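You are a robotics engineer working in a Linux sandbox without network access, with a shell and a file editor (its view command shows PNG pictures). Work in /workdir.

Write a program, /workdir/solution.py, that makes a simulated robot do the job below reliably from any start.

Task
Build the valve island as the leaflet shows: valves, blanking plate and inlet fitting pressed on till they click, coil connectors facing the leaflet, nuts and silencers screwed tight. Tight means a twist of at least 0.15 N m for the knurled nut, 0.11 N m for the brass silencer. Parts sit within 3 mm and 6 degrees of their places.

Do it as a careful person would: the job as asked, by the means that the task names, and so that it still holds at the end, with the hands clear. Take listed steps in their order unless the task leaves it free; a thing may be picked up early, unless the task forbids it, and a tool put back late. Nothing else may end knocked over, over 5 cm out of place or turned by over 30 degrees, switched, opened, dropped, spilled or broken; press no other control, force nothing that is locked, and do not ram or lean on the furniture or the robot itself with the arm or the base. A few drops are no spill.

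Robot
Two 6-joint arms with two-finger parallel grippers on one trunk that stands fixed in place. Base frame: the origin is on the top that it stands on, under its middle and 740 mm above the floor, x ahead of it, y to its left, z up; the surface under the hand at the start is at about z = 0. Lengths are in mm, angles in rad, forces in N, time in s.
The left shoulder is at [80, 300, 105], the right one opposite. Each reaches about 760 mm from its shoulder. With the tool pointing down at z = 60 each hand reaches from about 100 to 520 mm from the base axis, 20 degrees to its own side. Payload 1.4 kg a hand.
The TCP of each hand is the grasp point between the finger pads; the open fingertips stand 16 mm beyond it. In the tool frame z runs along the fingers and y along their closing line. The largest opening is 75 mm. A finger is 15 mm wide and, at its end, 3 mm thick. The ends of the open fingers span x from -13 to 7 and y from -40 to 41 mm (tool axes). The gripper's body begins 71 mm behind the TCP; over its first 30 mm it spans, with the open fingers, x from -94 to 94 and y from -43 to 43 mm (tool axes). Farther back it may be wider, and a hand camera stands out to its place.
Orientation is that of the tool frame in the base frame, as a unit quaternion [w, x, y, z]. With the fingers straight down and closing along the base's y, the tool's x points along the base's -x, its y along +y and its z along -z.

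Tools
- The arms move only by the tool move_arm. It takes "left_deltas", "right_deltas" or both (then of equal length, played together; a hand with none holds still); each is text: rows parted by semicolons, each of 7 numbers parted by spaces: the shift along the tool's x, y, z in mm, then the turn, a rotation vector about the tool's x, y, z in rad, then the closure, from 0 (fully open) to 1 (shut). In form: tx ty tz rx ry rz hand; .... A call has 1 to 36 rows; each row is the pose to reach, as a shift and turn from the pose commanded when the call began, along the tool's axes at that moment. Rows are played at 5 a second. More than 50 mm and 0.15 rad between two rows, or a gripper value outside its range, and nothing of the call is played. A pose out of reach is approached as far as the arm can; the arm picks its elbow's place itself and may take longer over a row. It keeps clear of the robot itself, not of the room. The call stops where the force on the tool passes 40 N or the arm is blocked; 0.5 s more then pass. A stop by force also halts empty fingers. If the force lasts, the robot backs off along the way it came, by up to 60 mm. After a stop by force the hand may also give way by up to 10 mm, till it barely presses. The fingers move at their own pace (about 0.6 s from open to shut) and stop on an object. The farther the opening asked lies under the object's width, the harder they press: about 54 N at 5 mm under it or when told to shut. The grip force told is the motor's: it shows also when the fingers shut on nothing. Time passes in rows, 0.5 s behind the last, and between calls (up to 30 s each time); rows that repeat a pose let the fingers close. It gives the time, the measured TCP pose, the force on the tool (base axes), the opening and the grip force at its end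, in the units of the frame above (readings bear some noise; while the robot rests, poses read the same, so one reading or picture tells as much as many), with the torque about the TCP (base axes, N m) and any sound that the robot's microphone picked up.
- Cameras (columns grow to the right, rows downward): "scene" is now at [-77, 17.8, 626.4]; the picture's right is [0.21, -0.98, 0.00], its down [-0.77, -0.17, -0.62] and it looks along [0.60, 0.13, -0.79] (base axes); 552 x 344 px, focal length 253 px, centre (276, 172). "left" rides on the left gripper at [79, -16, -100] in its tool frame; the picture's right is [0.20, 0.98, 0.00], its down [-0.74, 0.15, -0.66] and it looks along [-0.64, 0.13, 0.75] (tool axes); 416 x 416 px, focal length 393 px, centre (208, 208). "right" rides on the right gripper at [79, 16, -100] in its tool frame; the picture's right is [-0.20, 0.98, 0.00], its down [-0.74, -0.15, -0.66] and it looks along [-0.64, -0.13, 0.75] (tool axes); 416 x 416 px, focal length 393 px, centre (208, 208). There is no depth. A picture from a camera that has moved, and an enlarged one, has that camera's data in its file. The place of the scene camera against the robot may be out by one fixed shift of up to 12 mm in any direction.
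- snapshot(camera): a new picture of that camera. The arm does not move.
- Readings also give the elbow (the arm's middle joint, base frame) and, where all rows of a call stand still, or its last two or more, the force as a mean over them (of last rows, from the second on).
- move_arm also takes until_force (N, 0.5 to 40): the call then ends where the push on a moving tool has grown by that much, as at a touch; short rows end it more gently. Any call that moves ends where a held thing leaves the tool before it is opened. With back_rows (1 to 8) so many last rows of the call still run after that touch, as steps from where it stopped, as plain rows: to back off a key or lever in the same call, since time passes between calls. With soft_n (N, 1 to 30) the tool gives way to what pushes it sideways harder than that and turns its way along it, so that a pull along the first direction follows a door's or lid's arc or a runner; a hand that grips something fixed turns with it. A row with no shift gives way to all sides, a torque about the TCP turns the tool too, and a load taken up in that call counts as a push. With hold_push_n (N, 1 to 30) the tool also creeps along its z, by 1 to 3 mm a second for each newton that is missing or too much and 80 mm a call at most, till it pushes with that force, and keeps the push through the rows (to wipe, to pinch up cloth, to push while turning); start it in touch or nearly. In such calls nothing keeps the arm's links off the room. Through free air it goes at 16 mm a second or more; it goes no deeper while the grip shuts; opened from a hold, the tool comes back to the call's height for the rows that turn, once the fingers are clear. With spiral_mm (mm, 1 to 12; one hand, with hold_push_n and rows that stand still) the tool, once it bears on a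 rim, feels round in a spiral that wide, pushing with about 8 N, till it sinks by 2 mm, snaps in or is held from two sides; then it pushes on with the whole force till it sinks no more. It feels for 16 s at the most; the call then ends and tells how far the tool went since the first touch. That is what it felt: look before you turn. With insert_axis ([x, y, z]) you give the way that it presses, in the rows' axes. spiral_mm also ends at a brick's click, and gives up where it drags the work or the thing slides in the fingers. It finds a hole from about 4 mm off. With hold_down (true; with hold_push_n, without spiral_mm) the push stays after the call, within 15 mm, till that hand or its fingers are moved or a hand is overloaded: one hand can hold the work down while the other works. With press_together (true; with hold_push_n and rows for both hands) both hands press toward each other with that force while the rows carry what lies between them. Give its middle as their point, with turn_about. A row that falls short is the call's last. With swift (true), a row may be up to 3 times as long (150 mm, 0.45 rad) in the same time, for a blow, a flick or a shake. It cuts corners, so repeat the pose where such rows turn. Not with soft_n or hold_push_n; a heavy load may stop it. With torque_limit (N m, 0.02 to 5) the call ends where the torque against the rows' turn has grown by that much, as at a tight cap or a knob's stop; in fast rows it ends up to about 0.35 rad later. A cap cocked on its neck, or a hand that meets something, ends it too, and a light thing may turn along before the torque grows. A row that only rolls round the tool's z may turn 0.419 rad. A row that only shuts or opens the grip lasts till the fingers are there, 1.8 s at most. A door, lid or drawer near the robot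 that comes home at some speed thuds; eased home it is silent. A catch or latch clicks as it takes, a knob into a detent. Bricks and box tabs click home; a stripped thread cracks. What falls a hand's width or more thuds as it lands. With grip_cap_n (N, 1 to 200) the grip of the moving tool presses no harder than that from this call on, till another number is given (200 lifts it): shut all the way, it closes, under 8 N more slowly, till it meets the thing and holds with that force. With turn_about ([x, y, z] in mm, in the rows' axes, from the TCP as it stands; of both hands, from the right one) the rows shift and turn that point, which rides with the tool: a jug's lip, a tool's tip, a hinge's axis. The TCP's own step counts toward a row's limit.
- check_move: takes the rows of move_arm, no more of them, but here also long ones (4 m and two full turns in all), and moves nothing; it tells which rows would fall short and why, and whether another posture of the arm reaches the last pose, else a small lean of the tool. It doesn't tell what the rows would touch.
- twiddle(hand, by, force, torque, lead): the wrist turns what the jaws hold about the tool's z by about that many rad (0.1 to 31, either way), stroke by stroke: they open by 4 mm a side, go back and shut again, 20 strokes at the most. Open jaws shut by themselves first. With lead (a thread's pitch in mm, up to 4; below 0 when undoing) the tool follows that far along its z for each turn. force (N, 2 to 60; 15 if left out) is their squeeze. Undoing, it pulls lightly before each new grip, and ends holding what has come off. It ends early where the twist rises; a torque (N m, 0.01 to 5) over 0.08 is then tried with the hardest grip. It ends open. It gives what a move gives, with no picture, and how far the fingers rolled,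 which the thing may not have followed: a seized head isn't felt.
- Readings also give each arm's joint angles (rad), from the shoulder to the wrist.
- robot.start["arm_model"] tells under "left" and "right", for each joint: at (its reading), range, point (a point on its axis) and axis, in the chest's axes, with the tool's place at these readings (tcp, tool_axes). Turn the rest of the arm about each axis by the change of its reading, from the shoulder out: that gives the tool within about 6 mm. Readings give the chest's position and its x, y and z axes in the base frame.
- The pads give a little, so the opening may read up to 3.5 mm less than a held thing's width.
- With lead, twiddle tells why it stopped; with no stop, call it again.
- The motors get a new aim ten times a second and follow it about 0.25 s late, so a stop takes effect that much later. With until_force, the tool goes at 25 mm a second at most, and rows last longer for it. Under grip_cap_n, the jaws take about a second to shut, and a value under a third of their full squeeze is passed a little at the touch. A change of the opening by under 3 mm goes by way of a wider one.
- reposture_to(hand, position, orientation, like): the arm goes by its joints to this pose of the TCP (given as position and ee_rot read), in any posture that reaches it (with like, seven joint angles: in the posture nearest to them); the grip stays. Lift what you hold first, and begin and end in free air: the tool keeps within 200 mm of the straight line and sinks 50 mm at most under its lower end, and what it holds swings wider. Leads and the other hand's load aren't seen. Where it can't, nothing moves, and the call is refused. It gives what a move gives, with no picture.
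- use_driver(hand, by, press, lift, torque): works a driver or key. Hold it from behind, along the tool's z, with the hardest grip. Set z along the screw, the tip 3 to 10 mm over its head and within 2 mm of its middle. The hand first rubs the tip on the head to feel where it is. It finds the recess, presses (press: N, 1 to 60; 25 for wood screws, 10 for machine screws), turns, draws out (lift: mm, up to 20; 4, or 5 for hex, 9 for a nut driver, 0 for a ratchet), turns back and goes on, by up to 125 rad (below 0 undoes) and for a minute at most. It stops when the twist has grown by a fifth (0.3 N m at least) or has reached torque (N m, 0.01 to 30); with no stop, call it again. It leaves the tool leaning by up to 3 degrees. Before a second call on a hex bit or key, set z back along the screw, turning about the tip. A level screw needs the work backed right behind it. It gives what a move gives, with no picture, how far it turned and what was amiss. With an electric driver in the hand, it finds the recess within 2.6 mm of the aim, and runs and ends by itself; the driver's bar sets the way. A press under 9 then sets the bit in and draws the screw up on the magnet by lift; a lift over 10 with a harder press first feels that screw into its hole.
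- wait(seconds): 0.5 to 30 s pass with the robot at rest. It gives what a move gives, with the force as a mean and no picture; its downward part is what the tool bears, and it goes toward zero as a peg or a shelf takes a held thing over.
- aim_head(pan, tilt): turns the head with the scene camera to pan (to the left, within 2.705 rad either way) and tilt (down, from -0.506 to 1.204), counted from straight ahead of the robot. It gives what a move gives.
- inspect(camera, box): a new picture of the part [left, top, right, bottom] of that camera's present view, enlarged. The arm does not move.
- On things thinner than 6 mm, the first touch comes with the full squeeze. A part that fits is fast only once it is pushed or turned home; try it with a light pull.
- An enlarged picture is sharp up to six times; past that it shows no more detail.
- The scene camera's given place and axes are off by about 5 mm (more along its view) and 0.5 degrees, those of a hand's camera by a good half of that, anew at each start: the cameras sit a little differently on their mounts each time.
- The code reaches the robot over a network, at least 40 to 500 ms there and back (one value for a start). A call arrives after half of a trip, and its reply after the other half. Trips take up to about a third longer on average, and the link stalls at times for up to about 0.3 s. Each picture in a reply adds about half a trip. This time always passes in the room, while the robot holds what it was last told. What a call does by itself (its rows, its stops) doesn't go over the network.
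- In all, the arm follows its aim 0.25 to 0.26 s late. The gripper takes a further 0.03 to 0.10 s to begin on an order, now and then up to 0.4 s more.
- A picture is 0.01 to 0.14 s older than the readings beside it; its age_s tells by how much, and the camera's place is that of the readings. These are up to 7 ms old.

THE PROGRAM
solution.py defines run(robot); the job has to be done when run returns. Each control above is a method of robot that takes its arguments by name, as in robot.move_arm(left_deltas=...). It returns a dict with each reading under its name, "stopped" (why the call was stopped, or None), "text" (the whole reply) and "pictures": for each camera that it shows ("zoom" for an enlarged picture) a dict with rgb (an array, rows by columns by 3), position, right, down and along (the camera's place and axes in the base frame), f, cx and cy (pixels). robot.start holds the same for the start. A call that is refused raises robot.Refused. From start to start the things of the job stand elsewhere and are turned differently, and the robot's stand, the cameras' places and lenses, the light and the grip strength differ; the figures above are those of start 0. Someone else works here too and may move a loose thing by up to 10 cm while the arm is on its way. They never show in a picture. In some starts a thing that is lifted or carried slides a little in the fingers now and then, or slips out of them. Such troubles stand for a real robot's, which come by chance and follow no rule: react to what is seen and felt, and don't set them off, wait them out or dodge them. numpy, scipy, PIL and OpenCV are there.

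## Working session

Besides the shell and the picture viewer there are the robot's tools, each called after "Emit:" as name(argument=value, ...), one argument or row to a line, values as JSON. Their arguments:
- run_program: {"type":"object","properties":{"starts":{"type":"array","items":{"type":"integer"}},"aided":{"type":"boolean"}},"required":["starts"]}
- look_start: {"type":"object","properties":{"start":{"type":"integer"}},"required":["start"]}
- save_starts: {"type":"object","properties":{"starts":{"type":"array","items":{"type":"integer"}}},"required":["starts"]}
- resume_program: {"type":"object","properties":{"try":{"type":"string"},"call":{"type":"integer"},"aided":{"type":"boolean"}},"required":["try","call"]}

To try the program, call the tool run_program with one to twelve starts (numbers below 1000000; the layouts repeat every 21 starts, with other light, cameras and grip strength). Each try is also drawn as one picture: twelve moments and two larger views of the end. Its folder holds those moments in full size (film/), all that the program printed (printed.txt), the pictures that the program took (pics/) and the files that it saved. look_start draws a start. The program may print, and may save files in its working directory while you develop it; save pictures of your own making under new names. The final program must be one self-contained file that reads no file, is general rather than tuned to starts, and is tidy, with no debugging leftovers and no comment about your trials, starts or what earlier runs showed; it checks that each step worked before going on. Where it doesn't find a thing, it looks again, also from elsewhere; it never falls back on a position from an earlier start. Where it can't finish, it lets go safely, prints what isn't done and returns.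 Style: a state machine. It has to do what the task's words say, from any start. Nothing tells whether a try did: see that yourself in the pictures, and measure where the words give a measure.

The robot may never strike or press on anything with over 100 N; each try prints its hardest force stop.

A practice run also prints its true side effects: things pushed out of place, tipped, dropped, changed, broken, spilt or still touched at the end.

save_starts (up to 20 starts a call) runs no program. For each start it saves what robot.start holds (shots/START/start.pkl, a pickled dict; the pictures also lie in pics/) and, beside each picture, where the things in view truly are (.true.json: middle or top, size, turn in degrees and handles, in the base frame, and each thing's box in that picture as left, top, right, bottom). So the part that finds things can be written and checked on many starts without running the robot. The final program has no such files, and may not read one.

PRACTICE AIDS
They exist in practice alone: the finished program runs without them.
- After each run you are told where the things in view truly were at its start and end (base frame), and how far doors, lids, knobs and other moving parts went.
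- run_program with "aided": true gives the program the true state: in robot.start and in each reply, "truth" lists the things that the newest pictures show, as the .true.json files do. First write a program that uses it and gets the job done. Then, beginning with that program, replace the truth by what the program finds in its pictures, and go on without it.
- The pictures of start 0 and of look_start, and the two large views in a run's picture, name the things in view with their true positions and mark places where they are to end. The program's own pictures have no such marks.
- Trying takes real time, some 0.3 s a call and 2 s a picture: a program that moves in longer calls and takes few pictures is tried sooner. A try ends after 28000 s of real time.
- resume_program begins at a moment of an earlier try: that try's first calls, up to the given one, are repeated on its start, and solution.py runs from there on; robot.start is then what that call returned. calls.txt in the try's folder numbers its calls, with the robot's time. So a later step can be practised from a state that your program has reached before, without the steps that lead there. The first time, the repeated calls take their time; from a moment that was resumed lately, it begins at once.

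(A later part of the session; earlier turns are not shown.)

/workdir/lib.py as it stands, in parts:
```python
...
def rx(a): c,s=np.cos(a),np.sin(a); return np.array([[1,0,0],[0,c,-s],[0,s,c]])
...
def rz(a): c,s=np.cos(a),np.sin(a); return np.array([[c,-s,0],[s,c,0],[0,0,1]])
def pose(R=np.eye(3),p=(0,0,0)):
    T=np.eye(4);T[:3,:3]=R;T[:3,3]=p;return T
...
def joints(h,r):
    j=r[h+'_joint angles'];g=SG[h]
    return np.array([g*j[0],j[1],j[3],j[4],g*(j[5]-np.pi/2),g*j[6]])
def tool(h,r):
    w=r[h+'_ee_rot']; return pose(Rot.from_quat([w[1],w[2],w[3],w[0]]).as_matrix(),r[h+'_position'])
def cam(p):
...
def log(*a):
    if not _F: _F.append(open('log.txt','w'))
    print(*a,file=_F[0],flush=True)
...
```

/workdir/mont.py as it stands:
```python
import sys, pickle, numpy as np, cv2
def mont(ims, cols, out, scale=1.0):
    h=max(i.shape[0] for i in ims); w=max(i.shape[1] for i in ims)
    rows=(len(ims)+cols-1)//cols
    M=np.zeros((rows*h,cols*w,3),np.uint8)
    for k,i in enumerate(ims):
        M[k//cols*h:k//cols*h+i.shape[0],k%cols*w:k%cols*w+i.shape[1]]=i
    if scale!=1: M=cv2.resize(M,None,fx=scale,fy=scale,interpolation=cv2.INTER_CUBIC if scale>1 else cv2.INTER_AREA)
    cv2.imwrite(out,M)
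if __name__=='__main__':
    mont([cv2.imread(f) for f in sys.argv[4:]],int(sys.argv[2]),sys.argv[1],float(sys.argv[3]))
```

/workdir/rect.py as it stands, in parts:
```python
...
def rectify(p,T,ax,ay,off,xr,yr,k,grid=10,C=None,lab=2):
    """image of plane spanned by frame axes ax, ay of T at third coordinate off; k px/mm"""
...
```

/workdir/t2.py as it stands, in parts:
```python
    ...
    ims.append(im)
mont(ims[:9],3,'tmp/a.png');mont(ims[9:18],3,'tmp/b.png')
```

Emit:
run_program(
  starts=[12],
  aided=true,
)

```text
start 12: the program ran to its end; ended at 33 s after 69 calls; force stops 0; side effects: none; picture: runs/008_start12/film.png
truly, at the start (base frame, mm): solenoid coil middle [189.0, 86.0, 14.0], turned -86.0 degrees; solenoid coil middle [243.0, 239.0, 14.0], turned 96.0 degrees; solenoid coil middle [351.0, 70.0, 14.0], turned -71.0 degrees; solenoid coil middle [365.0, -156.0, 14.0], turned 155.0 degrees; blue valve middle [379.0, 493.0, 33.0], turned 15.0 degrees; knurled nut middle [120.0, -30.0, 8.0], turned -1.0 degrees; red valve middle [332.0, 321.0, 33.0], turned -131.0 degrees; knurled nut middle [479.0, 166.0, 8.0], turned -68.0 degrees; green valve middle [651.0, 332.0, 33.0], turned -19.0 degrees; knurled nut middle [155.0, -70.0, 8.0], turned 25.0 degrees; yellow valve middle [780.0, 536.0, 33.0], turned 60.0 degrees; knurled nut middle [252.0, 28.0, 8.0], turned -178.0 degrees; brass silencer middle [699.0, 397.0, 22.0], turned -70.0 degrees; brass silencer middle [303.0, -30.0, 22.0], turned -172.0 degrees; blue inlet fitting middle [472.0, 387.0, 20.0], turned 91.0 degrees; blanking plate middle [538.0, 460.0, 8.0], turned 92.0 degrees
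truly, at the end (base frame, mm): solenoid coil middle [189.0, 86.0, 14.0], turned -86.0 degrees; solenoid coil middle [243.0, 239.0, 14.0], turned 96.0 degrees; solenoid coil middle [351.0, 70.0, 14.0], turned -71.0 degrees; solenoid coil middle [365.0, -156.0, 14.0], turned 155.0 degrees; blue valve middle [379.0, 493.0, 33.0], turned 15.0 degrees; knurled nut middle [120.0, -30.0, 8.0], turned -1.0 degrees; red valve middle [332.0, 321.0, 33.0], turned -131.0 degrees; knurled nut middle [479.0, 166.0, 8.0], turned -68.0 degrees; green valve middle [651.0, 332.0, 33.0], turned -19.0 degrees; knurled nut middle [155.0, -70.0, 8.0], turned 25.0 degrees; yellow valve middle [780.0, 536.0, 33.0], turned 60.0 degrees; knurled nut middle [252.0, 28.0, 8.0], turned -178.0 degrees; brass silencer middle [699.0, 397.0, 22.0], turned -70.0 degrees; brass silencer middle [303.0, -30.0, 22.0], turned -172.0 degrees; blue inlet fitting middle [472.0, 387.0, 20.0], turned 91.0 degrees; blanking plate middle [538.0, 460.0, 8.0], turned 92.0 degrees
```

```bash
cd /workdir; python3 - <<'E'
from lib import *
from mont import mont
o=pickle.load(open('runs/008_start12/g.pkl','rb')) if os.path.exists('runs/008_start12') else pickle.load(open('runs/007_start12/g.pkl','rb'))
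ims=[]
for i,(t,r,p) in enumerate(o):
    im=cv2.resize(p['rgb'][...,::-1],(208,208),interpolation=cv2.INTER_AREA); cv2.putText(im,str(i),(2,16),0,.6,(0,255,255),2); ims.append(im)
mont(ims,9,'tmp/a.png')
E
ls runs
```

```text
002_start1
003_start0
004_start0
005_start0
005_start1
005_start2
005_start3
006_start6
008_start12
```

View /workdir/tmp/a.png

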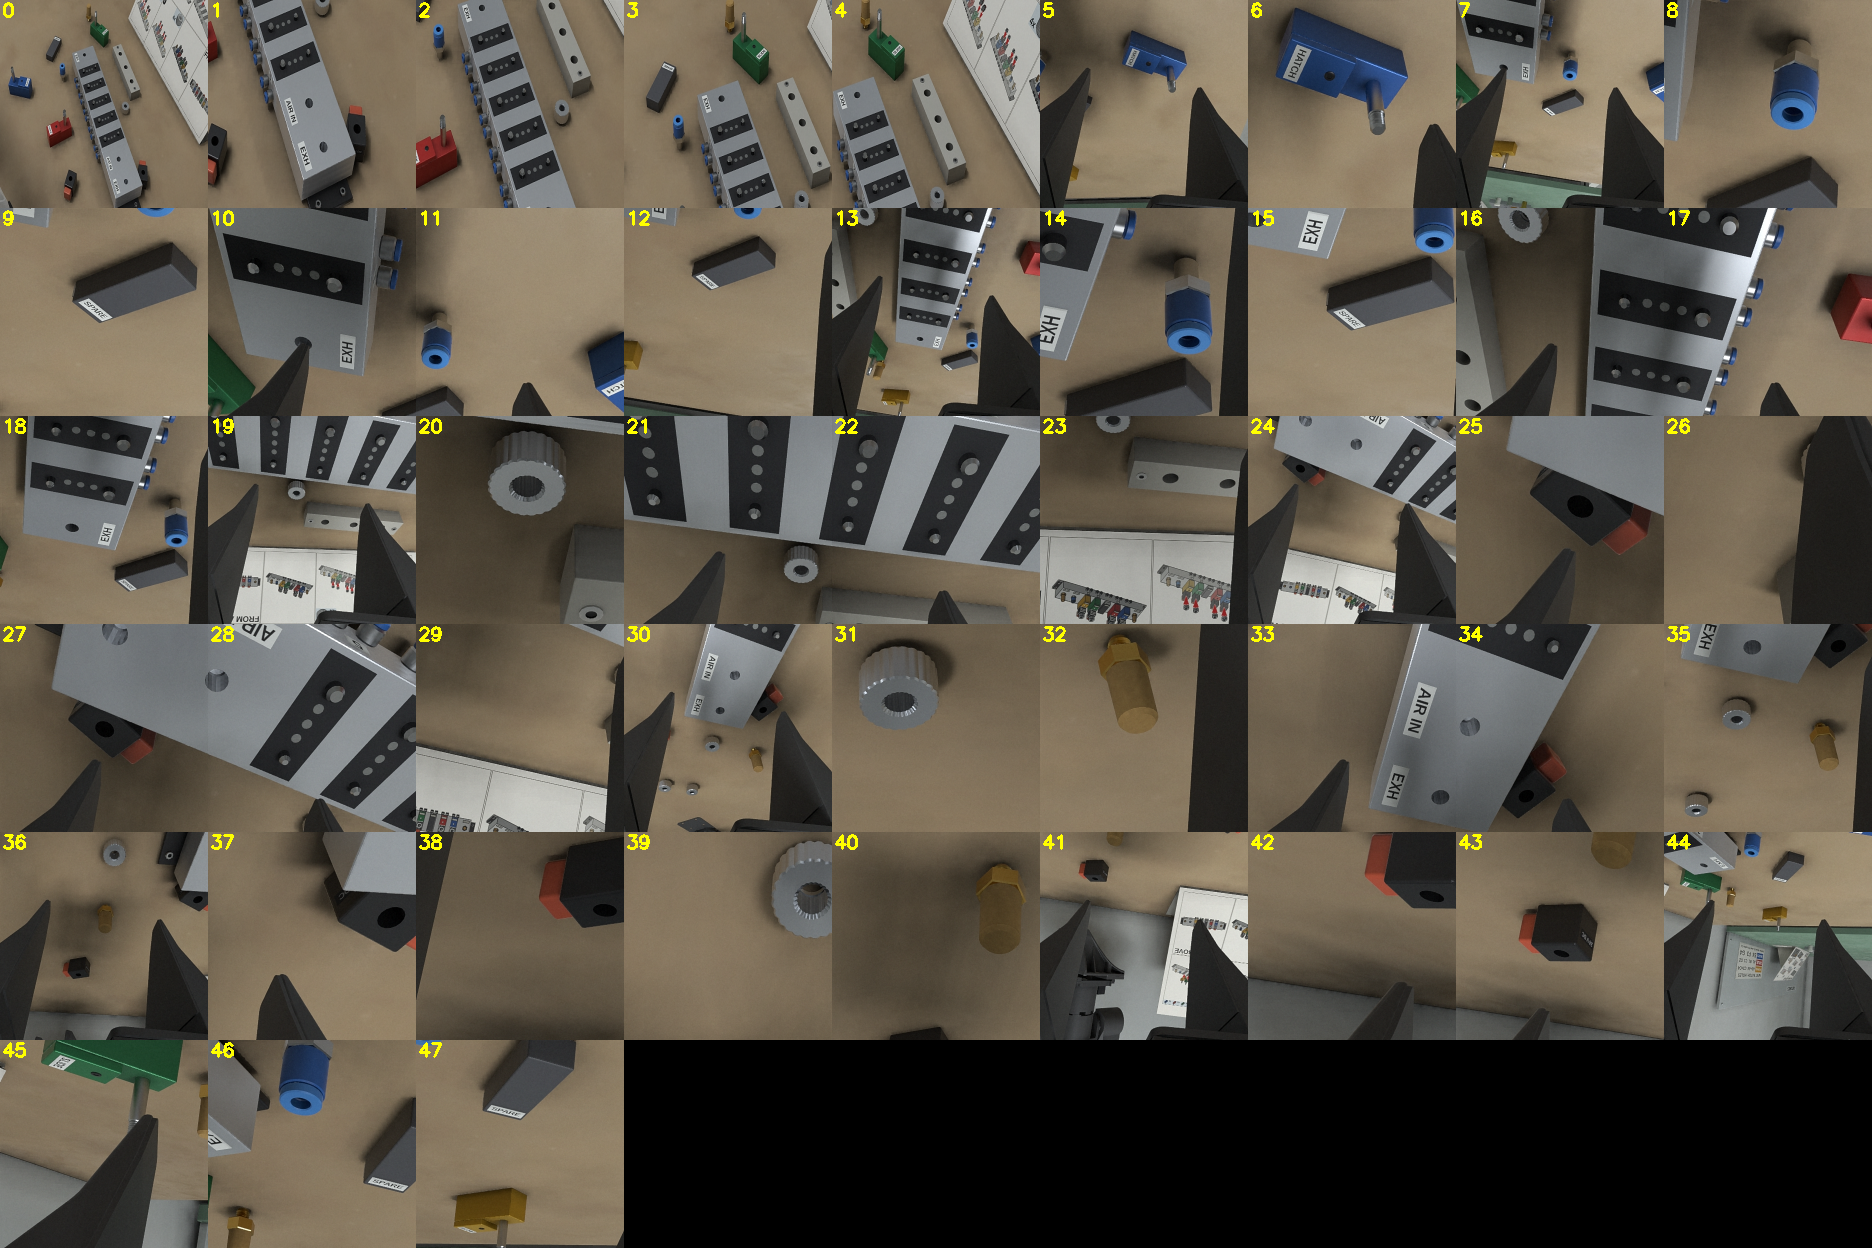

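```bash
cd /workdir; python3 - <<'E'
from rect import *
o=pickle.load(open('runs/008_start12/g.pkl','rb'))
T=pose(rz(np.radians(-137.5)),(420,228,0))
ims=[]
for H in (36,):
    acc=[rectify(o[i][2],T@pose(rx(np.pi)),0,1,-H,(-200,200),(-140,70),4.5,grid=0).astype(float) for i in (1,2,3)]
    w=sum((a.sum(2)>0)*1.0 for a in acc); im=(sum(acc)/np.maximum(w,1)[...,None]*1.4).clip(0,255).astype('u1')
    g=rectify({**o[1][2],'rgb':o[1][2]['rgb']*0},T@pose(rx(np.pi)),0,1,-H,(-200,200),(-140,70),4.5)
    ims.append(cv2.add(im,g))
cv2.imwrite('tmp/a.png',np.vstack(ims))
from mont import mont
mont([(o[i][2]['rgb'][::-1,::-1,::-1]*1.3).clip(0,255).astype('u1') for i in (6,8,10,17,20,32,43,9)],4,'tmp/b.png',1.1)
E
```

```text
(no output)
```

View /workdir/tmp/a.png

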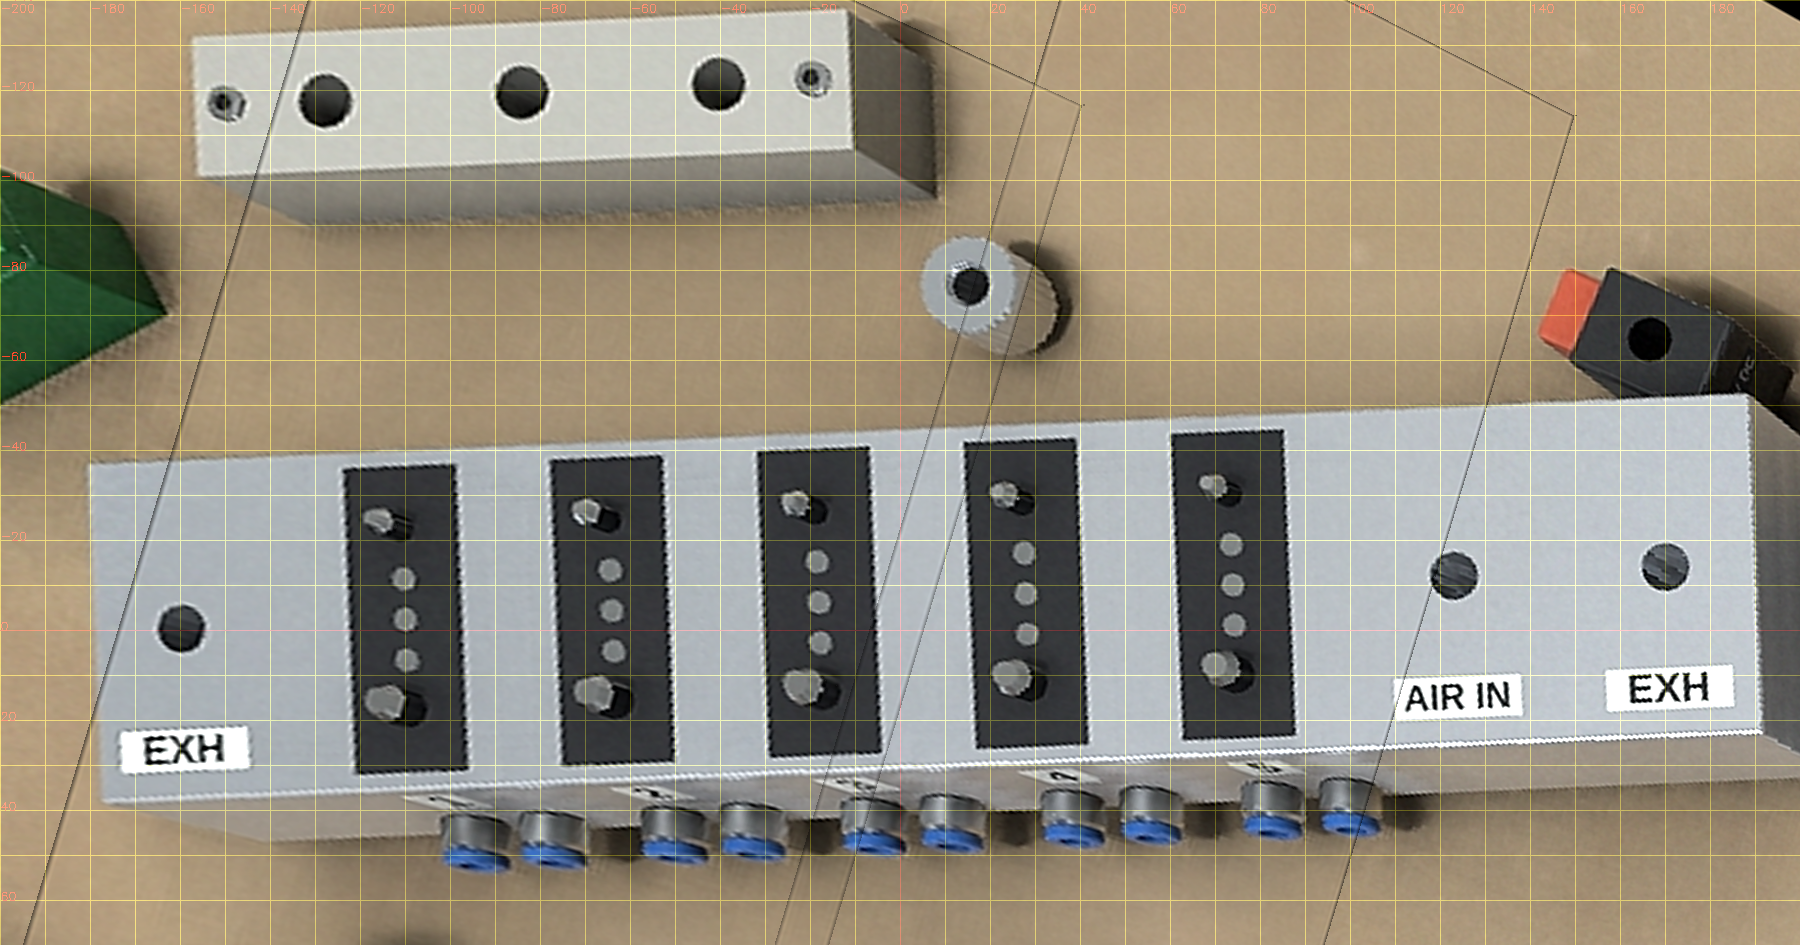

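View /workdir/tmp/b.png

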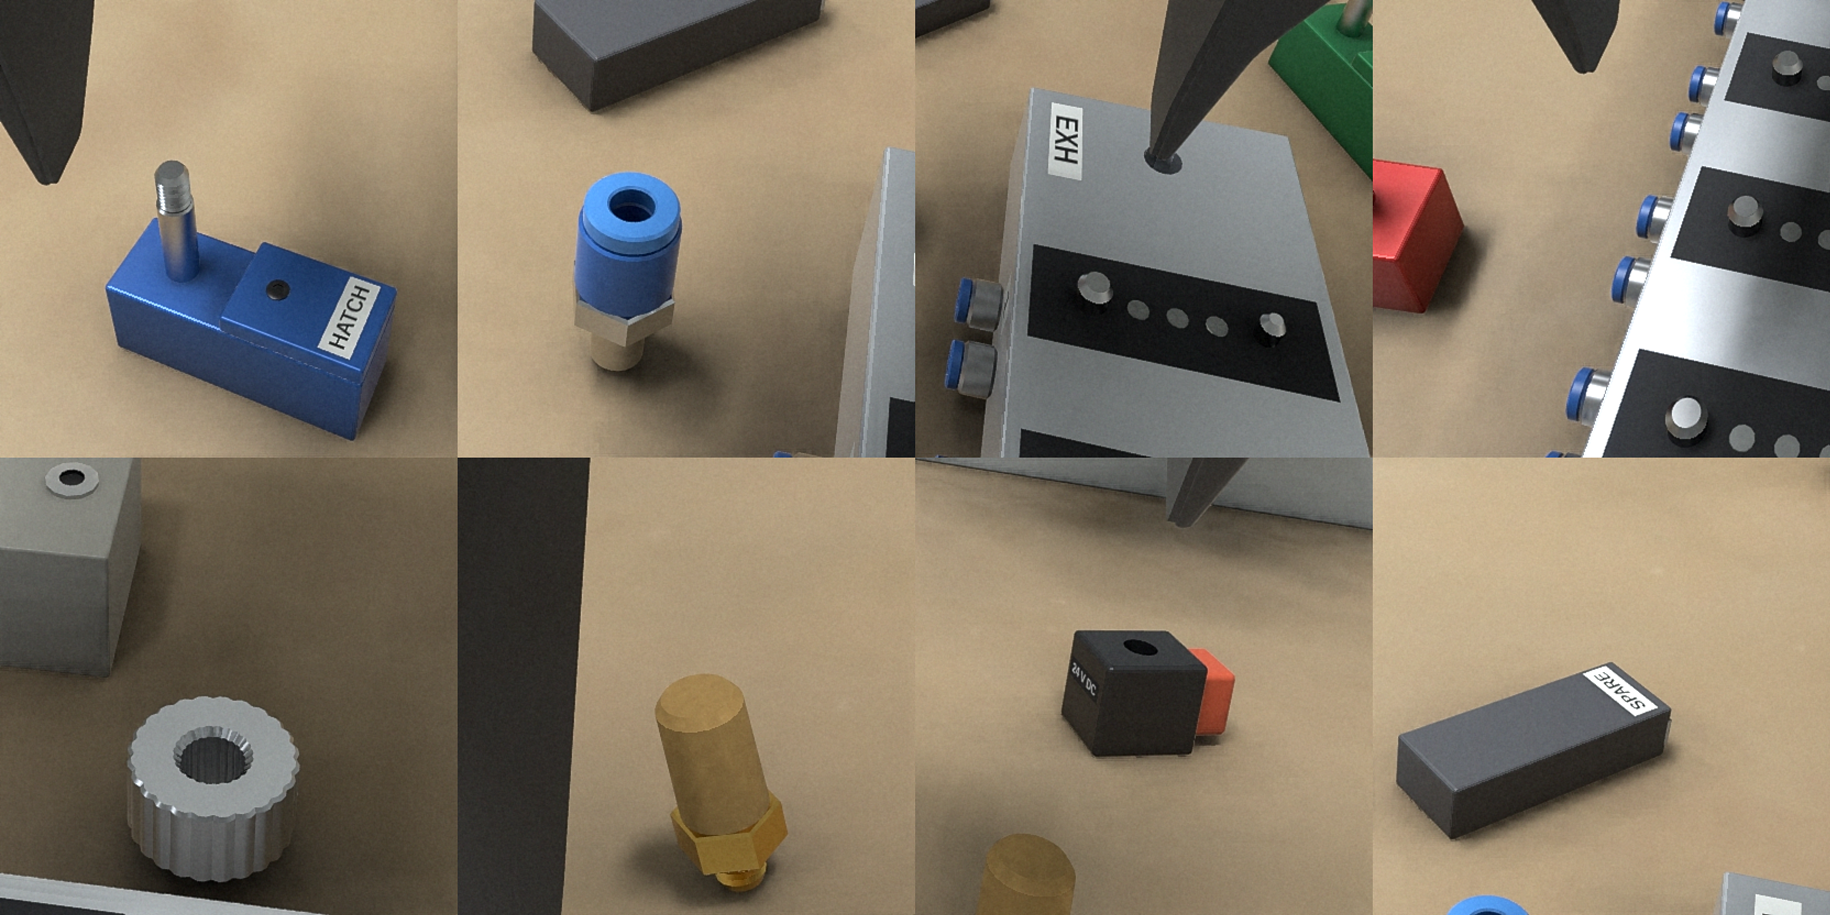

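```bash
cd /workdir; mkdir -p src; cat > src/a_geom.py <<'E'
"""Builds the valve island that the leaflet shows.

Lengths are in mm, angles in rad, poses are 4 x 4 matrices. The job is a state machine (class Job, at the
end of the file); above it stand the shapes, the vision, the arms and the planning that it uses.
"""
import itertools
import math
import re

import cv2
import numpy as np

cv2.setNumThreads(1)

# ----------------------------------------------------------------------------------------------------------
# Poses
# ----------------------------------------------------------------------------------------------------------

DEG = math.pi / 180
UP = np.array([0.0, 0.0, 1.0])


def rx(a):
    c, s = math.cos(a), math.sin(a)
    return np.array([[1, 0, 0], [0, c, -s], [0, s, c]])


def ry(a):
    c, s = math.cos(a), math.sin(a)
    return np.array([[c, 0, s], [0, 1, 0], [-s, 0, c]])


def rz(a):
    c, s = math.cos(a), math.sin(a)
    return np.array([[c, -s, 0], [s, c, 0], [0, 0, 1]])


def rot(vector):
    return cv2.Rodrigues(np.asarray(vector, float))[0]


def rotvec(T):
    """Rotation vector of a pose or rotation matrix, exact for small angles too."""
    R = T[:3, :3]
    axis = np.array([R[2, 1] - R[1, 2], R[0, 2] - R[2, 0], R[1, 0] - R[0, 1]]) / 2
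    sine, cosine = norm(axis), (np.trace(R) - 1) / 2
    if cosine < -0.9:
        return cv2.Rodrigues(np.ascontiguousarray(R))[0].ravel()
    return axis * (math.atan2(sine, cosine) / sine) if sine > 1e-12 else axis


def pose(R=None, p=(0, 0, 0)):
    T = np.eye(4)
    if R is not None:
        T[:3, :3] = R
    T[:3, 3] = p
    return T


def shift(x=0.0, y=0.0, z=0.0):
    return pose(None, (x, y, z))


def inv(T):
    return pose(T[:3, :3].T, -T[:3, :3].T @ T[:3, 3])


def apply(T, points):
    return np.asarray(points, float) @ T[:3, :3].T + T[:3, 3]


def norm(v):
    return np.sqrt(np.sum(np.square(v), axis=-1))


def unit(v):
    return v / np.maximum(norm(v), 1e-12)[..., None]


def wrap(a):
    return (a + math.pi) % (2 * math.pi) - math.pi


def yaw_of(T):
    return math.atan2(T[1, 0], T[0, 0])


def nudge(T, d):
    """T shifted by d[:3] and turned about its own origin by d[3:], both in the outer frame's axes."""
    return pose(rot(d[3:]) @ T[:3, :3], T[:3, 3] + d[:3])


def offset(T, origin):
    """The d for which nudge(origin, d) is T."""
    return np.r_[T[:3, 3] - origin[:3, 3], rotvec(T[:3, :3] @ origin[:3, :3].T)]


def align(a, b):
    """The least rotation that takes the unit vector a to b."""
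    axis = np.cross(a, b)
    return rot(unit(axis) * math.atan2(norm(axis), a @ b))


E
cat > src/b_shapes.py <<'E'
# ----------------------------------------------------------------------------------------------------------
# Shapes
# ----------------------------------------------------------------------------------------------------------

class Solid:
    """A convex body between two rings of corners. A smooth one shows its side edges only as an outline."""

    def __init__(self, low, high, colour=None, smooth=False):
        low, high = np.asarray(low, float), np.asarray(high, float)
        n = len(low)
        self.corners, self.colour = np.vstack([low, high]), colour
        self.centre = self.corners.mean(0)
        self.radius = norm(self.corners - self.centre).max()
        self.faces = [[i, (i + 1) % n, n + (i + 1) % n, n + i] for i in range(n)]
        self.faces += [list(range(n)), list(range(n, 2 * n))]
        planes = []
        for face in self.faces:
            ring = self.corners[face]
            normal = unit(np.cross(ring - ring[0], np.roll(ring, -1, 0) - ring[0]).sum(0))
            normal = normal * np.sign(normal @ (ring.mean(0) - self.centre))
            planes.append([*normal, (ring @ normal).max()])
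        self.planes = np.array(planes)
        edges = [(i, (i + 1) % n, i, n, 0) for i in range(n)]
        edges += [(n + i, n + (i + 1) % n, i, n + 1, 0) for i in range(n)]
        edges += [(i, n + i, i, (i - 1) % n, int(smooth)) for i in range(n)]
        self.edges = np.array(edges)

    def facing(self, eye):
        return self.planes[:, :3] @ eye > self.planes[:, 3]

    def seen_edges(self, eye):
        front = self.facing(eye)
        a, b = front[self.edges[:, 2]], front[self.edges[:, 3]]
        return self.corners[self.edges[np.where(self.edges[:, 4], a ^ b, a | b), :2]]

    def hides(self, points, eye, grow):
        """Which points this body, grown on all sides, hides from the eye."""
        hidden = np.zeros(len(points), bool)
        rays = points - eye
        near = norm(np.cross(unit(rays), self.centre - eye)) < self.radius + 2 * max(grow, 0)
        if near.any():
            room = self.planes[:, 3] + grow - self.planes[:, :3] @ eye
            pace = rays[near] @ self.planes[:, :3].T
            t = room / np.where(np.abs(pace) < 1e-9, 1e-9, pace)
            enter = np.where(pace <= -1e-9, t, 0).max(1)
            hidden[near] = enter < np.where(pace > -1e-9, t, 1).min(1).clip(None, 1)
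        return hidden

    def distance(self, points):
        """A lower bound of each point's distance; below zero inside."""
        return (points @ self.planes[:, :3].T - self.planes[:, 3]).max(-1)


def rectangle(x0, x1, y0, y1, z):
    return np.array([[x0, y0, z], [x1, y0, z], [x1, y1, z], [x0, y1, z]], float)


def circle(r, z, x=0.0, y=0.0, n=24, phase=0.0):
    a = phase + np.arange(n) * 2 * math.pi / n
    r = r / math.cos(math.pi / n) ** (0.7 if n > 6 else 1)
    return np.c_[x + r * np.cos(a), y + r * np.sin(a), np.full(n, float(z))]


def box(x0, x1, y0, y1, z0, z1, colour=None):
    return Solid(rectangle(x0, x1, y0, y1, z0), rectangle(x0, x1, y0, y1, z1), colour)


def drum(r, z0, z1, colour=None, x=0.0, y=0.0, top=None, n=24):
    return Solid(circle(r, z0, x, y, n), circle(top or r, z1, x, y, n), colour, smooth=True)


def hexagon(flats, z0, z1, colour):
    return Solid(*(circle(flats / 2, z, n=6, phase=math.pi / 2) for z in (z0, z1)), colour)


class Shape:
    """Solids, with flat marks on them: rings that run counter-clockwise as seen from outside, and a colour."""

    def __init__(self, solids, marks=()):
        self.solids, self.marks = list(solids), list(marks)
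        self.corners = np.vstack([s.corners for s in self.solids])
        self.low, self.high = self.corners.min(0), self.corners.max(0)
        self.centre = (self.low + self.high) / 2
        self.radius = norm(self.corners - self.centre).max()
        self.mark_normals = [np.cross(r[1] - r[0], r[2] - r[1]) for r, _ in self.marks]

    def seen_marks(self, eye):
        return [m for m, normal in zip(self.marks, self.mark_normals) if normal @ (eye - m[0][0]) > 0]

    def seen_edges(self, eye):
        rings = [np.stack([ring, np.roll(ring, -1, 0)], 1) for ring, _ in self.seen_marks(eye)]
        return np.concatenate([s.seen_edges(eye) for s in self.solids] + rings)

    def hides(self, points, eye, grow):
        hidden = np.zeros(len(points), bool)
        if (norm(np.cross(unit(points - eye), self.centre - eye)) < self.radius + 2 * max(grow, 0)).any():
            for solid in self.solids:
                hidden |= solid.hides(points, eye, grow)
        return hidden


E
cat > src/d_fit.py <<'E'
# ----------------------------------------------------------------------------------------------------------
# Pictures, and fitting a shape's edges to them
# ----------------------------------------------------------------------------------------------------------

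class Picture:
    """A picture, and its camera's pose in whatever frame the shapes are fitted in."""

    def __init__(self, data, camera=None):
        self.rgb, self.f = np.ascontiguousarray(data["rgb"]), float(data["f"])
        self.middle = np.array([data["cx"], data["cy"]]) - 0.5
        self.size = np.array(self.rgb.shape[1::-1])
        if camera is None:
            u, _, v = np.linalg.svd(np.array([data["right"], data["down"], data["along"]]).T)
            camera = pose(u @ v, data["position"])
        self.camera = camera
        self._tones = None

    @property
    def eye(self):
        return self.camera[:3, 3]

    @property
    def tones(self):
        """Logarithmic brightness and two colour differences, so that edges count alike in light and shade."""
        if self._tones is None:
            logs = np.log(self.rgb.astype(np.float32) + 14)
            tones = logs @ np.array([[0.33, 0.34, 0.33], [1.0, 0, -1.0], [-0.5, 1.0, -0.5]], np.float32).T
            self._tones = np.dstack([cv2.GaussianBlur(tones[..., 0], (0, 0), 0.7),
                                     cv2.GaussianBlur(tones[..., 1:], (0, 0), 1.1)])
        return self._tones

    def project(self, points):
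        local = (np.asarray(points, float) - self.eye) @ self.camera[:3, :3]
        return self.middle + self.f * local[..., :2] / np.maximum(local[..., 2:], 1.0)

    def rays(self, pixels):
        xy = (np.asarray(pixels, float) - self.middle) / self.f
        return np.concatenate([xy, np.ones_like(xy[..., :1])], -1) @ self.camera[:3, :3].T

    def on_level(self, pixels, z):
        rays = self.rays(pixels)
        return self.eye + rays * ((z - self.eye[2]) / np.minimum(rays[..., 2:], -1e-3))

    def shows(self, pixels, margin=0):
        return ((pixels >= margin) & (pixels <= self.size - 1 - margin)).all(-1)

    def scale(self, point):
        """Pixels to the mm at a point."""
        return self.f / max((point - self.eye) @ self.camera[:3, 2], 30.0)


def sample(image, pixels):
    return cv2.remap(image, np.asarray(pixels, np.float32), None, cv2.INTER_LINEAR, borderMode=cv2.BORDER_REPLICATE)


def edge_points(shape, T, picture, covers=(), spacing=5.0):
    """Points on the edges that the picture should show, and the edges' directions, in the shape's frame.

    covers: (shape, pose, margin) of the things that may be in the way.
    """
    eye = apply(inv(T), picture.eye)
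    edges = shape.seen_edges(eye)
    way = edges[:, 1] - edges[:, 0]
    nearest = np.clip(np.sum((eye - edges[:, 0]) * way, 1) / np.sum(way * way, 1), 0, 1)
    sight = edges[:, 0] + nearest[:, None] * way - eye
    share = norm(np.cross(way, unit(sight))) * picture.f / norm(sight) / spacing
    ends = np.cumsum(share)
    stops = np.arange(0.5, ends[-1])
    which = np.searchsorted(ends, stops)
    points = edges[which, 1] - way[which] * ((ends[which] - stops) / share[which])[:, None]
    keep = picture.shows(picture.project(apply(T, points)), 3)
    points, way = points[keep], unit(way[which][keep])
    keep = ~shape.hides(points, eye, -0.08)
    for other, place, margin in covers:
        keep &= ~other.hides(apply(inv(place) @ T, points), apply(inv(place), picture.eye), margin)
    return points[keep], way[keep]


def edge_normals(picture, points, ways):
    pixels = picture.project(points)
    along = unit(picture.project(points + 0.1 * ways) - pixels)
    return pixels, np.c_[-along[:, 1], along[:, 0]]


def find_steps(picture, pixels, normals, reach):
    """The three strongest steps in tone across each edge point: their offsets in pixels and their strengths."""
    across = np.arange(-reach - 2, reach + 3)
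    line = pixels[:, None] + across[None, :, None] * normals[:, None]
    side = np.c_[normals[:, 1], -normals[:, 0]][:, None]
    profile = sum(sample(picture.tones, line + k * side) for k in (-1.6, 0, 1.6)) / 3
    step = norm(profile[:, 2:] - profile[:, :-2])
    before, here, after = step[:, :-2], step[:, 1:-1], step[:, 2:]
    strength = np.where((here >= before) & (here > after), here, 0)
    place = across[2:-2] + 0.5 * (before - after) / np.minimum(before - 2 * here + after, -1e-6)
    best = np.argsort(-strength, 1)[:, :3]
    return np.take_along_axis(place, best, 1), np.take_along_axis(strength, best, 1)


class Fit:
    """A fitted pose, the share of the edge points that found an edge, their number, and the pose's spread."""

    def __init__(self, T, support, count, spread):
        self.T, self.support, self.count, self.spread = T, support, count, spread


def fit_edges(shape, T, pictures, sigma, covers=(), reach=2.5, prior=None, rounds=5):
    """Moves the pose T till the shape's edges lie on those of the pictures.

    sigma: the spread of the prior pose (three shifts, three turns), or its 6 x 6 inverse covariance.
    reach: how far, in mm, the edges may lie from where T puts them.
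    """
    prior = T if prior is None else prior
    sigma = np.asarray(sigma, float)
    stiffness = sigma if sigma.ndim == 2 else np.diag(sigma ** -2.0)
    normal_matrix, support, count = stiffness, 0.0, 0
    for turn in range(rounds):
        views = []
        for picture in pictures:
            points, ways = edge_points(shape, T, picture, covers)
            if len(points) < 4:
                continue
            world = apply(T, points)
            pixels, normals = edge_normals(picture, world, ways @ T[:3, :3].T)
            scale = picture.scale(world.mean(0))
            fine = max(0.6, 0.1 * scale)
            width = fine * max(reach * scale / 2 / fine, 1) ** (1 - turn / max(rounds - 1, 1))
            places, strengths = find_steps(picture, pixels, normals, int(2.2 * width + 2))
            merit = np.clip((strengths - 0.02) / 0.06, 0, 1) * np.clip(strengths / 0.25, 0, 1) ** 0.5
            views.append((picture, points, pixels, normals, places, merit, width, fine))
        if not views:
            break
        for _ in range(3):
            normal_matrix, gradient = stiffness.copy(), -stiffness @ offset(T, prior)
            found = count = 0
            for picture, points, pixels, normals, places, merit, width, fine in views:
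                world = apply(T, points)
                now = picture.project(world)
                misses = places - np.sum((now - pixels) * normals, 1)[:, None]
                weights = merit / (1 + (misses / width) ** 2 / 2) ** 2
                pick = weights.argmax(1)[:, None]
                miss, weight = (np.take_along_axis(a, pick, 1)[:, 0] for a in (misses, weights))
                depth = (world - picture.eye) @ picture.camera[:3, 2]
                pull = np.c_[normals * picture.f, -np.sum(normals * (now - picture.middle), 1)]
                pull = pull @ picture.camera[:3, :3].T / depth[:, None]
                J = np.c_[pull, np.cross(world - T[:3, 3], pull)]
                found += np.sum((np.abs(miss) < 2 * fine) & (weight > 0.02))
                count += len(miss)
                weight = weight / (1.5 * width) ** 2
                normal_matrix += J.T @ (J * weight[:, None])
                gradient += J.T @ (weight * miss)
            T = nudge(T, np.linalg.solve(normal_matrix, gradient))
            support = found / count
    return Fit(T, support, count, np.linalg.inv(normal_matrix))


def slide_scores(shape, T, picture, span, grain, covers=()):
    """How well the shape's edges meet the picture's when slid by up to span mm, in steps of about grain mm.

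    Gives the scores and, for each, the slide in pixels.
    """
    points, ways = edge_points(shape, T, picture, covers, spacing=7.0)
    if len(points) < 10:
        return np.zeros((1, 1)), np.zeros((1, 1, 2))
    world = apply(T, points)
    pixels, normals = edge_normals(picture, world, ways @ T[:3, :3].T)
    scale = picture.scale(world.mean(0))
    k = max(1, int(round(grain * scale)))
    n = int(span * scale / k) + 1
    tones = picture.tones[:picture.size[1] // k * k, :picture.size[0] // k * k]
    small = cv2.resize(tones, tuple(picture.size // k), interpolation=cv2.INTER_AREA)
    gx, gy = (cv2.Sobel(small, cv2.CV_32F, *d, scale=0.25) for d in ((1, 0), (0, 1)))
    maps = []
    for a in np.arange(12) * math.pi / 12:
        across, along = norm(gx * math.cos(a) + gy * math.sin(a)), norm(gy * math.cos(a) - gx * math.sin(a))
        maps.append(np.pad(np.clip(across - 1.5 * along, 0, None) / (across + 0.15), n + 1))
    bins = np.round(np.arctan2(normals[:, 1], normals[:, 0]) * 12 / math.pi).astype(int) % 12
    scores = np.zeros((2 * n + 1, 2 * n + 1), np.float32)
    for (u, v), b in zip(((pixels + 0.5) // k).astype(int) + 1, bins):
        scores += maps[b][v:v + 2 * n + 1, u:u + 2 * n + 1]
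    steps = np.arange(-n, n + 1) * k
    return scores / len(points), np.dstack(np.meshgrid(steps, steps))


def swing(T, picture, point, slide):
    """T turned about the camera, so that a point moves in the picture by slide."""
    R = align(unit(point - picture.eye), unit(picture.rays(picture.project(point) + slide)))
    return pose(R, picture.eye - R @ picture.eye) @ T


E
cat > dev.py <<'E'
import os; os.environ['OPENBLAS_NUM_THREADS']='1'
import glob, pickle, time, sys
for _f in sorted(glob.glob('/workdir/src/*.py')): exec(compile(open(_f).read(),_f,'exec'))
np.set_printoptions(precision=2,suppress=True,linewidth=200)
from mont import mont
def overlay(pic,items,covers=(),k=1,gain=1.2):
    im=cv2.resize((pic.rgb[...,::-1]*gain).clip(0,255).astype('u1'),None,fx=k,fy=k,interpolation=cv2.INTER_CUBIC)
    for it in items:
        pts,_=edge_points(it[0],it[1],pic,covers)
        for u in pic.project(apply(it[1],pts)):
            u=(u+.5)*k-.5
            cv2.circle(im,(int(u[0]*16),int(u[1]*16)),10,it[2] if len(it)>2 else (0,255,0),-1,cv2.LINE_AA,4)
    return im
def label(im,t):
    cv2.putText(im,str(t),(3,14),0,.45,(0,0,0),3); cv2.putText(im,str(t),(3,14),0,.45,(0,255,255),1); return im
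def d6(d): return np.r_[d[:3],d[3:]/DEG]
E
cat > t3.py <<'E'
from dev import *
import lib
def man(H=36,L=185,W=38,gx=12.5,gy=34,x0=-115,e0=-165,e1=165,ai=118,hy=0,hr=5.2,py0=-20,py1=21,pr0=4.5,pr1=3,ph=6,ph2=8,pt0=2.7,pt1=1.5,lx=14,ly0=-31.5,ly1=-22.5,gz=.1,dr=2.5,dy=9):
    S=[box(-L,L,-W,W,0,H)];M=[]
    for x in x0+46*np.arange(5):
        M.append((rectangle(x-gx,x+gx,-gy,gy,H+gz),0))
        for y in (-dy,0,dy): M.append((circle(dr,H+gz,x,y,12),0))
        for y,r,t in ((py0,pr0,pt0),(py1,pr1,pt1)): S+=[drum(r,H+ph,H+ph2,None,x,y,t,12)]
    for x in (e0,ai,e1): M+= [(circle(hr,H,x,hy),0),(rectangle(x-lx,x+lx,ly0,ly1,H),0)]
    return Shape(S,M)
if __name__=='__main__':
    o=pickle.load(open('runs/008_start12/g.pkl','rb'))
    S=man()
    T=pose(rz(-137.5*DEG),(420,228,0))@pose(rz(2.4*DEG),(5,7,0))
    P=[Picture(o[i][2]) for i in (1,2,3)]
    t=time.time();f=fit_edges(S,T,P,[5,5,5,.02,.02,.05],reach=4);print(time.time()-t,f.support,f.count,d6(offset(f.T,T)),d6(np.sqrt(np.diag(f.spread))))
    T=pose(rz(yaw_of(f.T)),(*f.T[:2,3],0)); print(T)
    ims=[];res=[([1,2,3],f.T)]
    for i,zs in ((7,[10]),(13,[16,17,18]),(19,[21,22]),(24,[27,28]),(30,[33,34,35])):
        p=Picture(o[i][2]); best=None;t=time.time()
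        c=p.on_level(p.middle-[0,80],36)
        for a in (-6,-3,0,3,6):
            T1=pose(rz(a*DEG),c-rz(a*DEG)@c)@T
            sc,sl=slide_scores(S,T1,p,35,1.5)
            j=np.unravel_index(sc.argmax(),sc.shape)
            if best is None or sc.max()>best[0]: best=(sc.max(),swing(T1,p,c,sl[j]))
        f=fit_edges(S,best[1],[p],[30,30,30,.1,.1,.1],reach=5,rounds=6)
        f2=fit_edges(S,f.T,[p]+[Picture(o[z][2]) for z in zs],[30,30,30,.1,.1,.1],reach=1)
        tool=lib.tool('left',o[i][1])
        print(i,'%.2f %.2f %.2f %.2fs'%(best[0],f.support,f2.support,time.time()-t),d6(offset(T@inv(f.T)@tool,tool)),d6(offset(T@inv(f2.T)@tool,tool)),lib.joints('left',o[i][1]))
        ims.append(overlay(p,[(S,f2.T)]));ims.append(overlay(Picture(o[zs[-1]][2]),[(S,f2.T)])); res.append(([i]+zs,f2.T))
    mont(ims[:8],4,'tmp/a.png'); pickle.dump(res,open('tmp/manfits.pkl','wb'))
E
python3 t3.py
```

```text
0.06113433837890625 0.9129273504273504 1872 [ 3.36   1.082 -3.869  0.054 -0.553  0.162] [0.27  0.1   0.297 0.053 0.067 0.019]
[[ -0.706   0.708   0.    424.403]
 [ -0.708  -0.706   0.    220.543]
 [  0.      0.      1.      0.   ]
 [  0.      0.      0.      1.   ]]
7 0.45 0.93 0.89 0.09s [ 6.417  1.698 -2.056  0.898 -6.112 -1.873] [ 6.081  2.116 -1.914  0.691 -6.18  -1.91 ] [ 0.112  0.438  1.262  1.335 -0.084 -0.668]
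13 0.47 0.94 0.89 0.13s [ 6.316 -2.052 -5.122 -0.528 -6.284 -1.758] [ 6.352 -2.055 -4.949 -0.589 -6.232 -1.699] [-0.099  0.469  1.229  1.436 -0.01  -0.89 ]
19 0.28 0.89 0.85 0.12s [ 6.765 -4.251 -4.518 -1.318 -6.384 -1.398] [ 6.732 -4.108 -4.545 -1.377 -6.431 -1.426] [-0.225  0.461  1.262  1.354  0.046  0.553]
24 0.30 0.90 0.85 0.11s [  3.075 -11.575  -7.046  -3.521  -5.737  -1.773] [  3.151 -11.579  -7.099  -3.546  -5.74   -1.791] [-0.496  0.37   1.398  1.374  0.011  0.014]
30 0.35 0.95 0.91 0.12s [  2.404 -13.988  -1.464  -3.201  -5.207  -1.354] [  2.081 -13.804  -0.932  -3.149  -5.433  -1.26 ] [-0.592  0.101  1.723  1.33   0.007  1.59 ]
```

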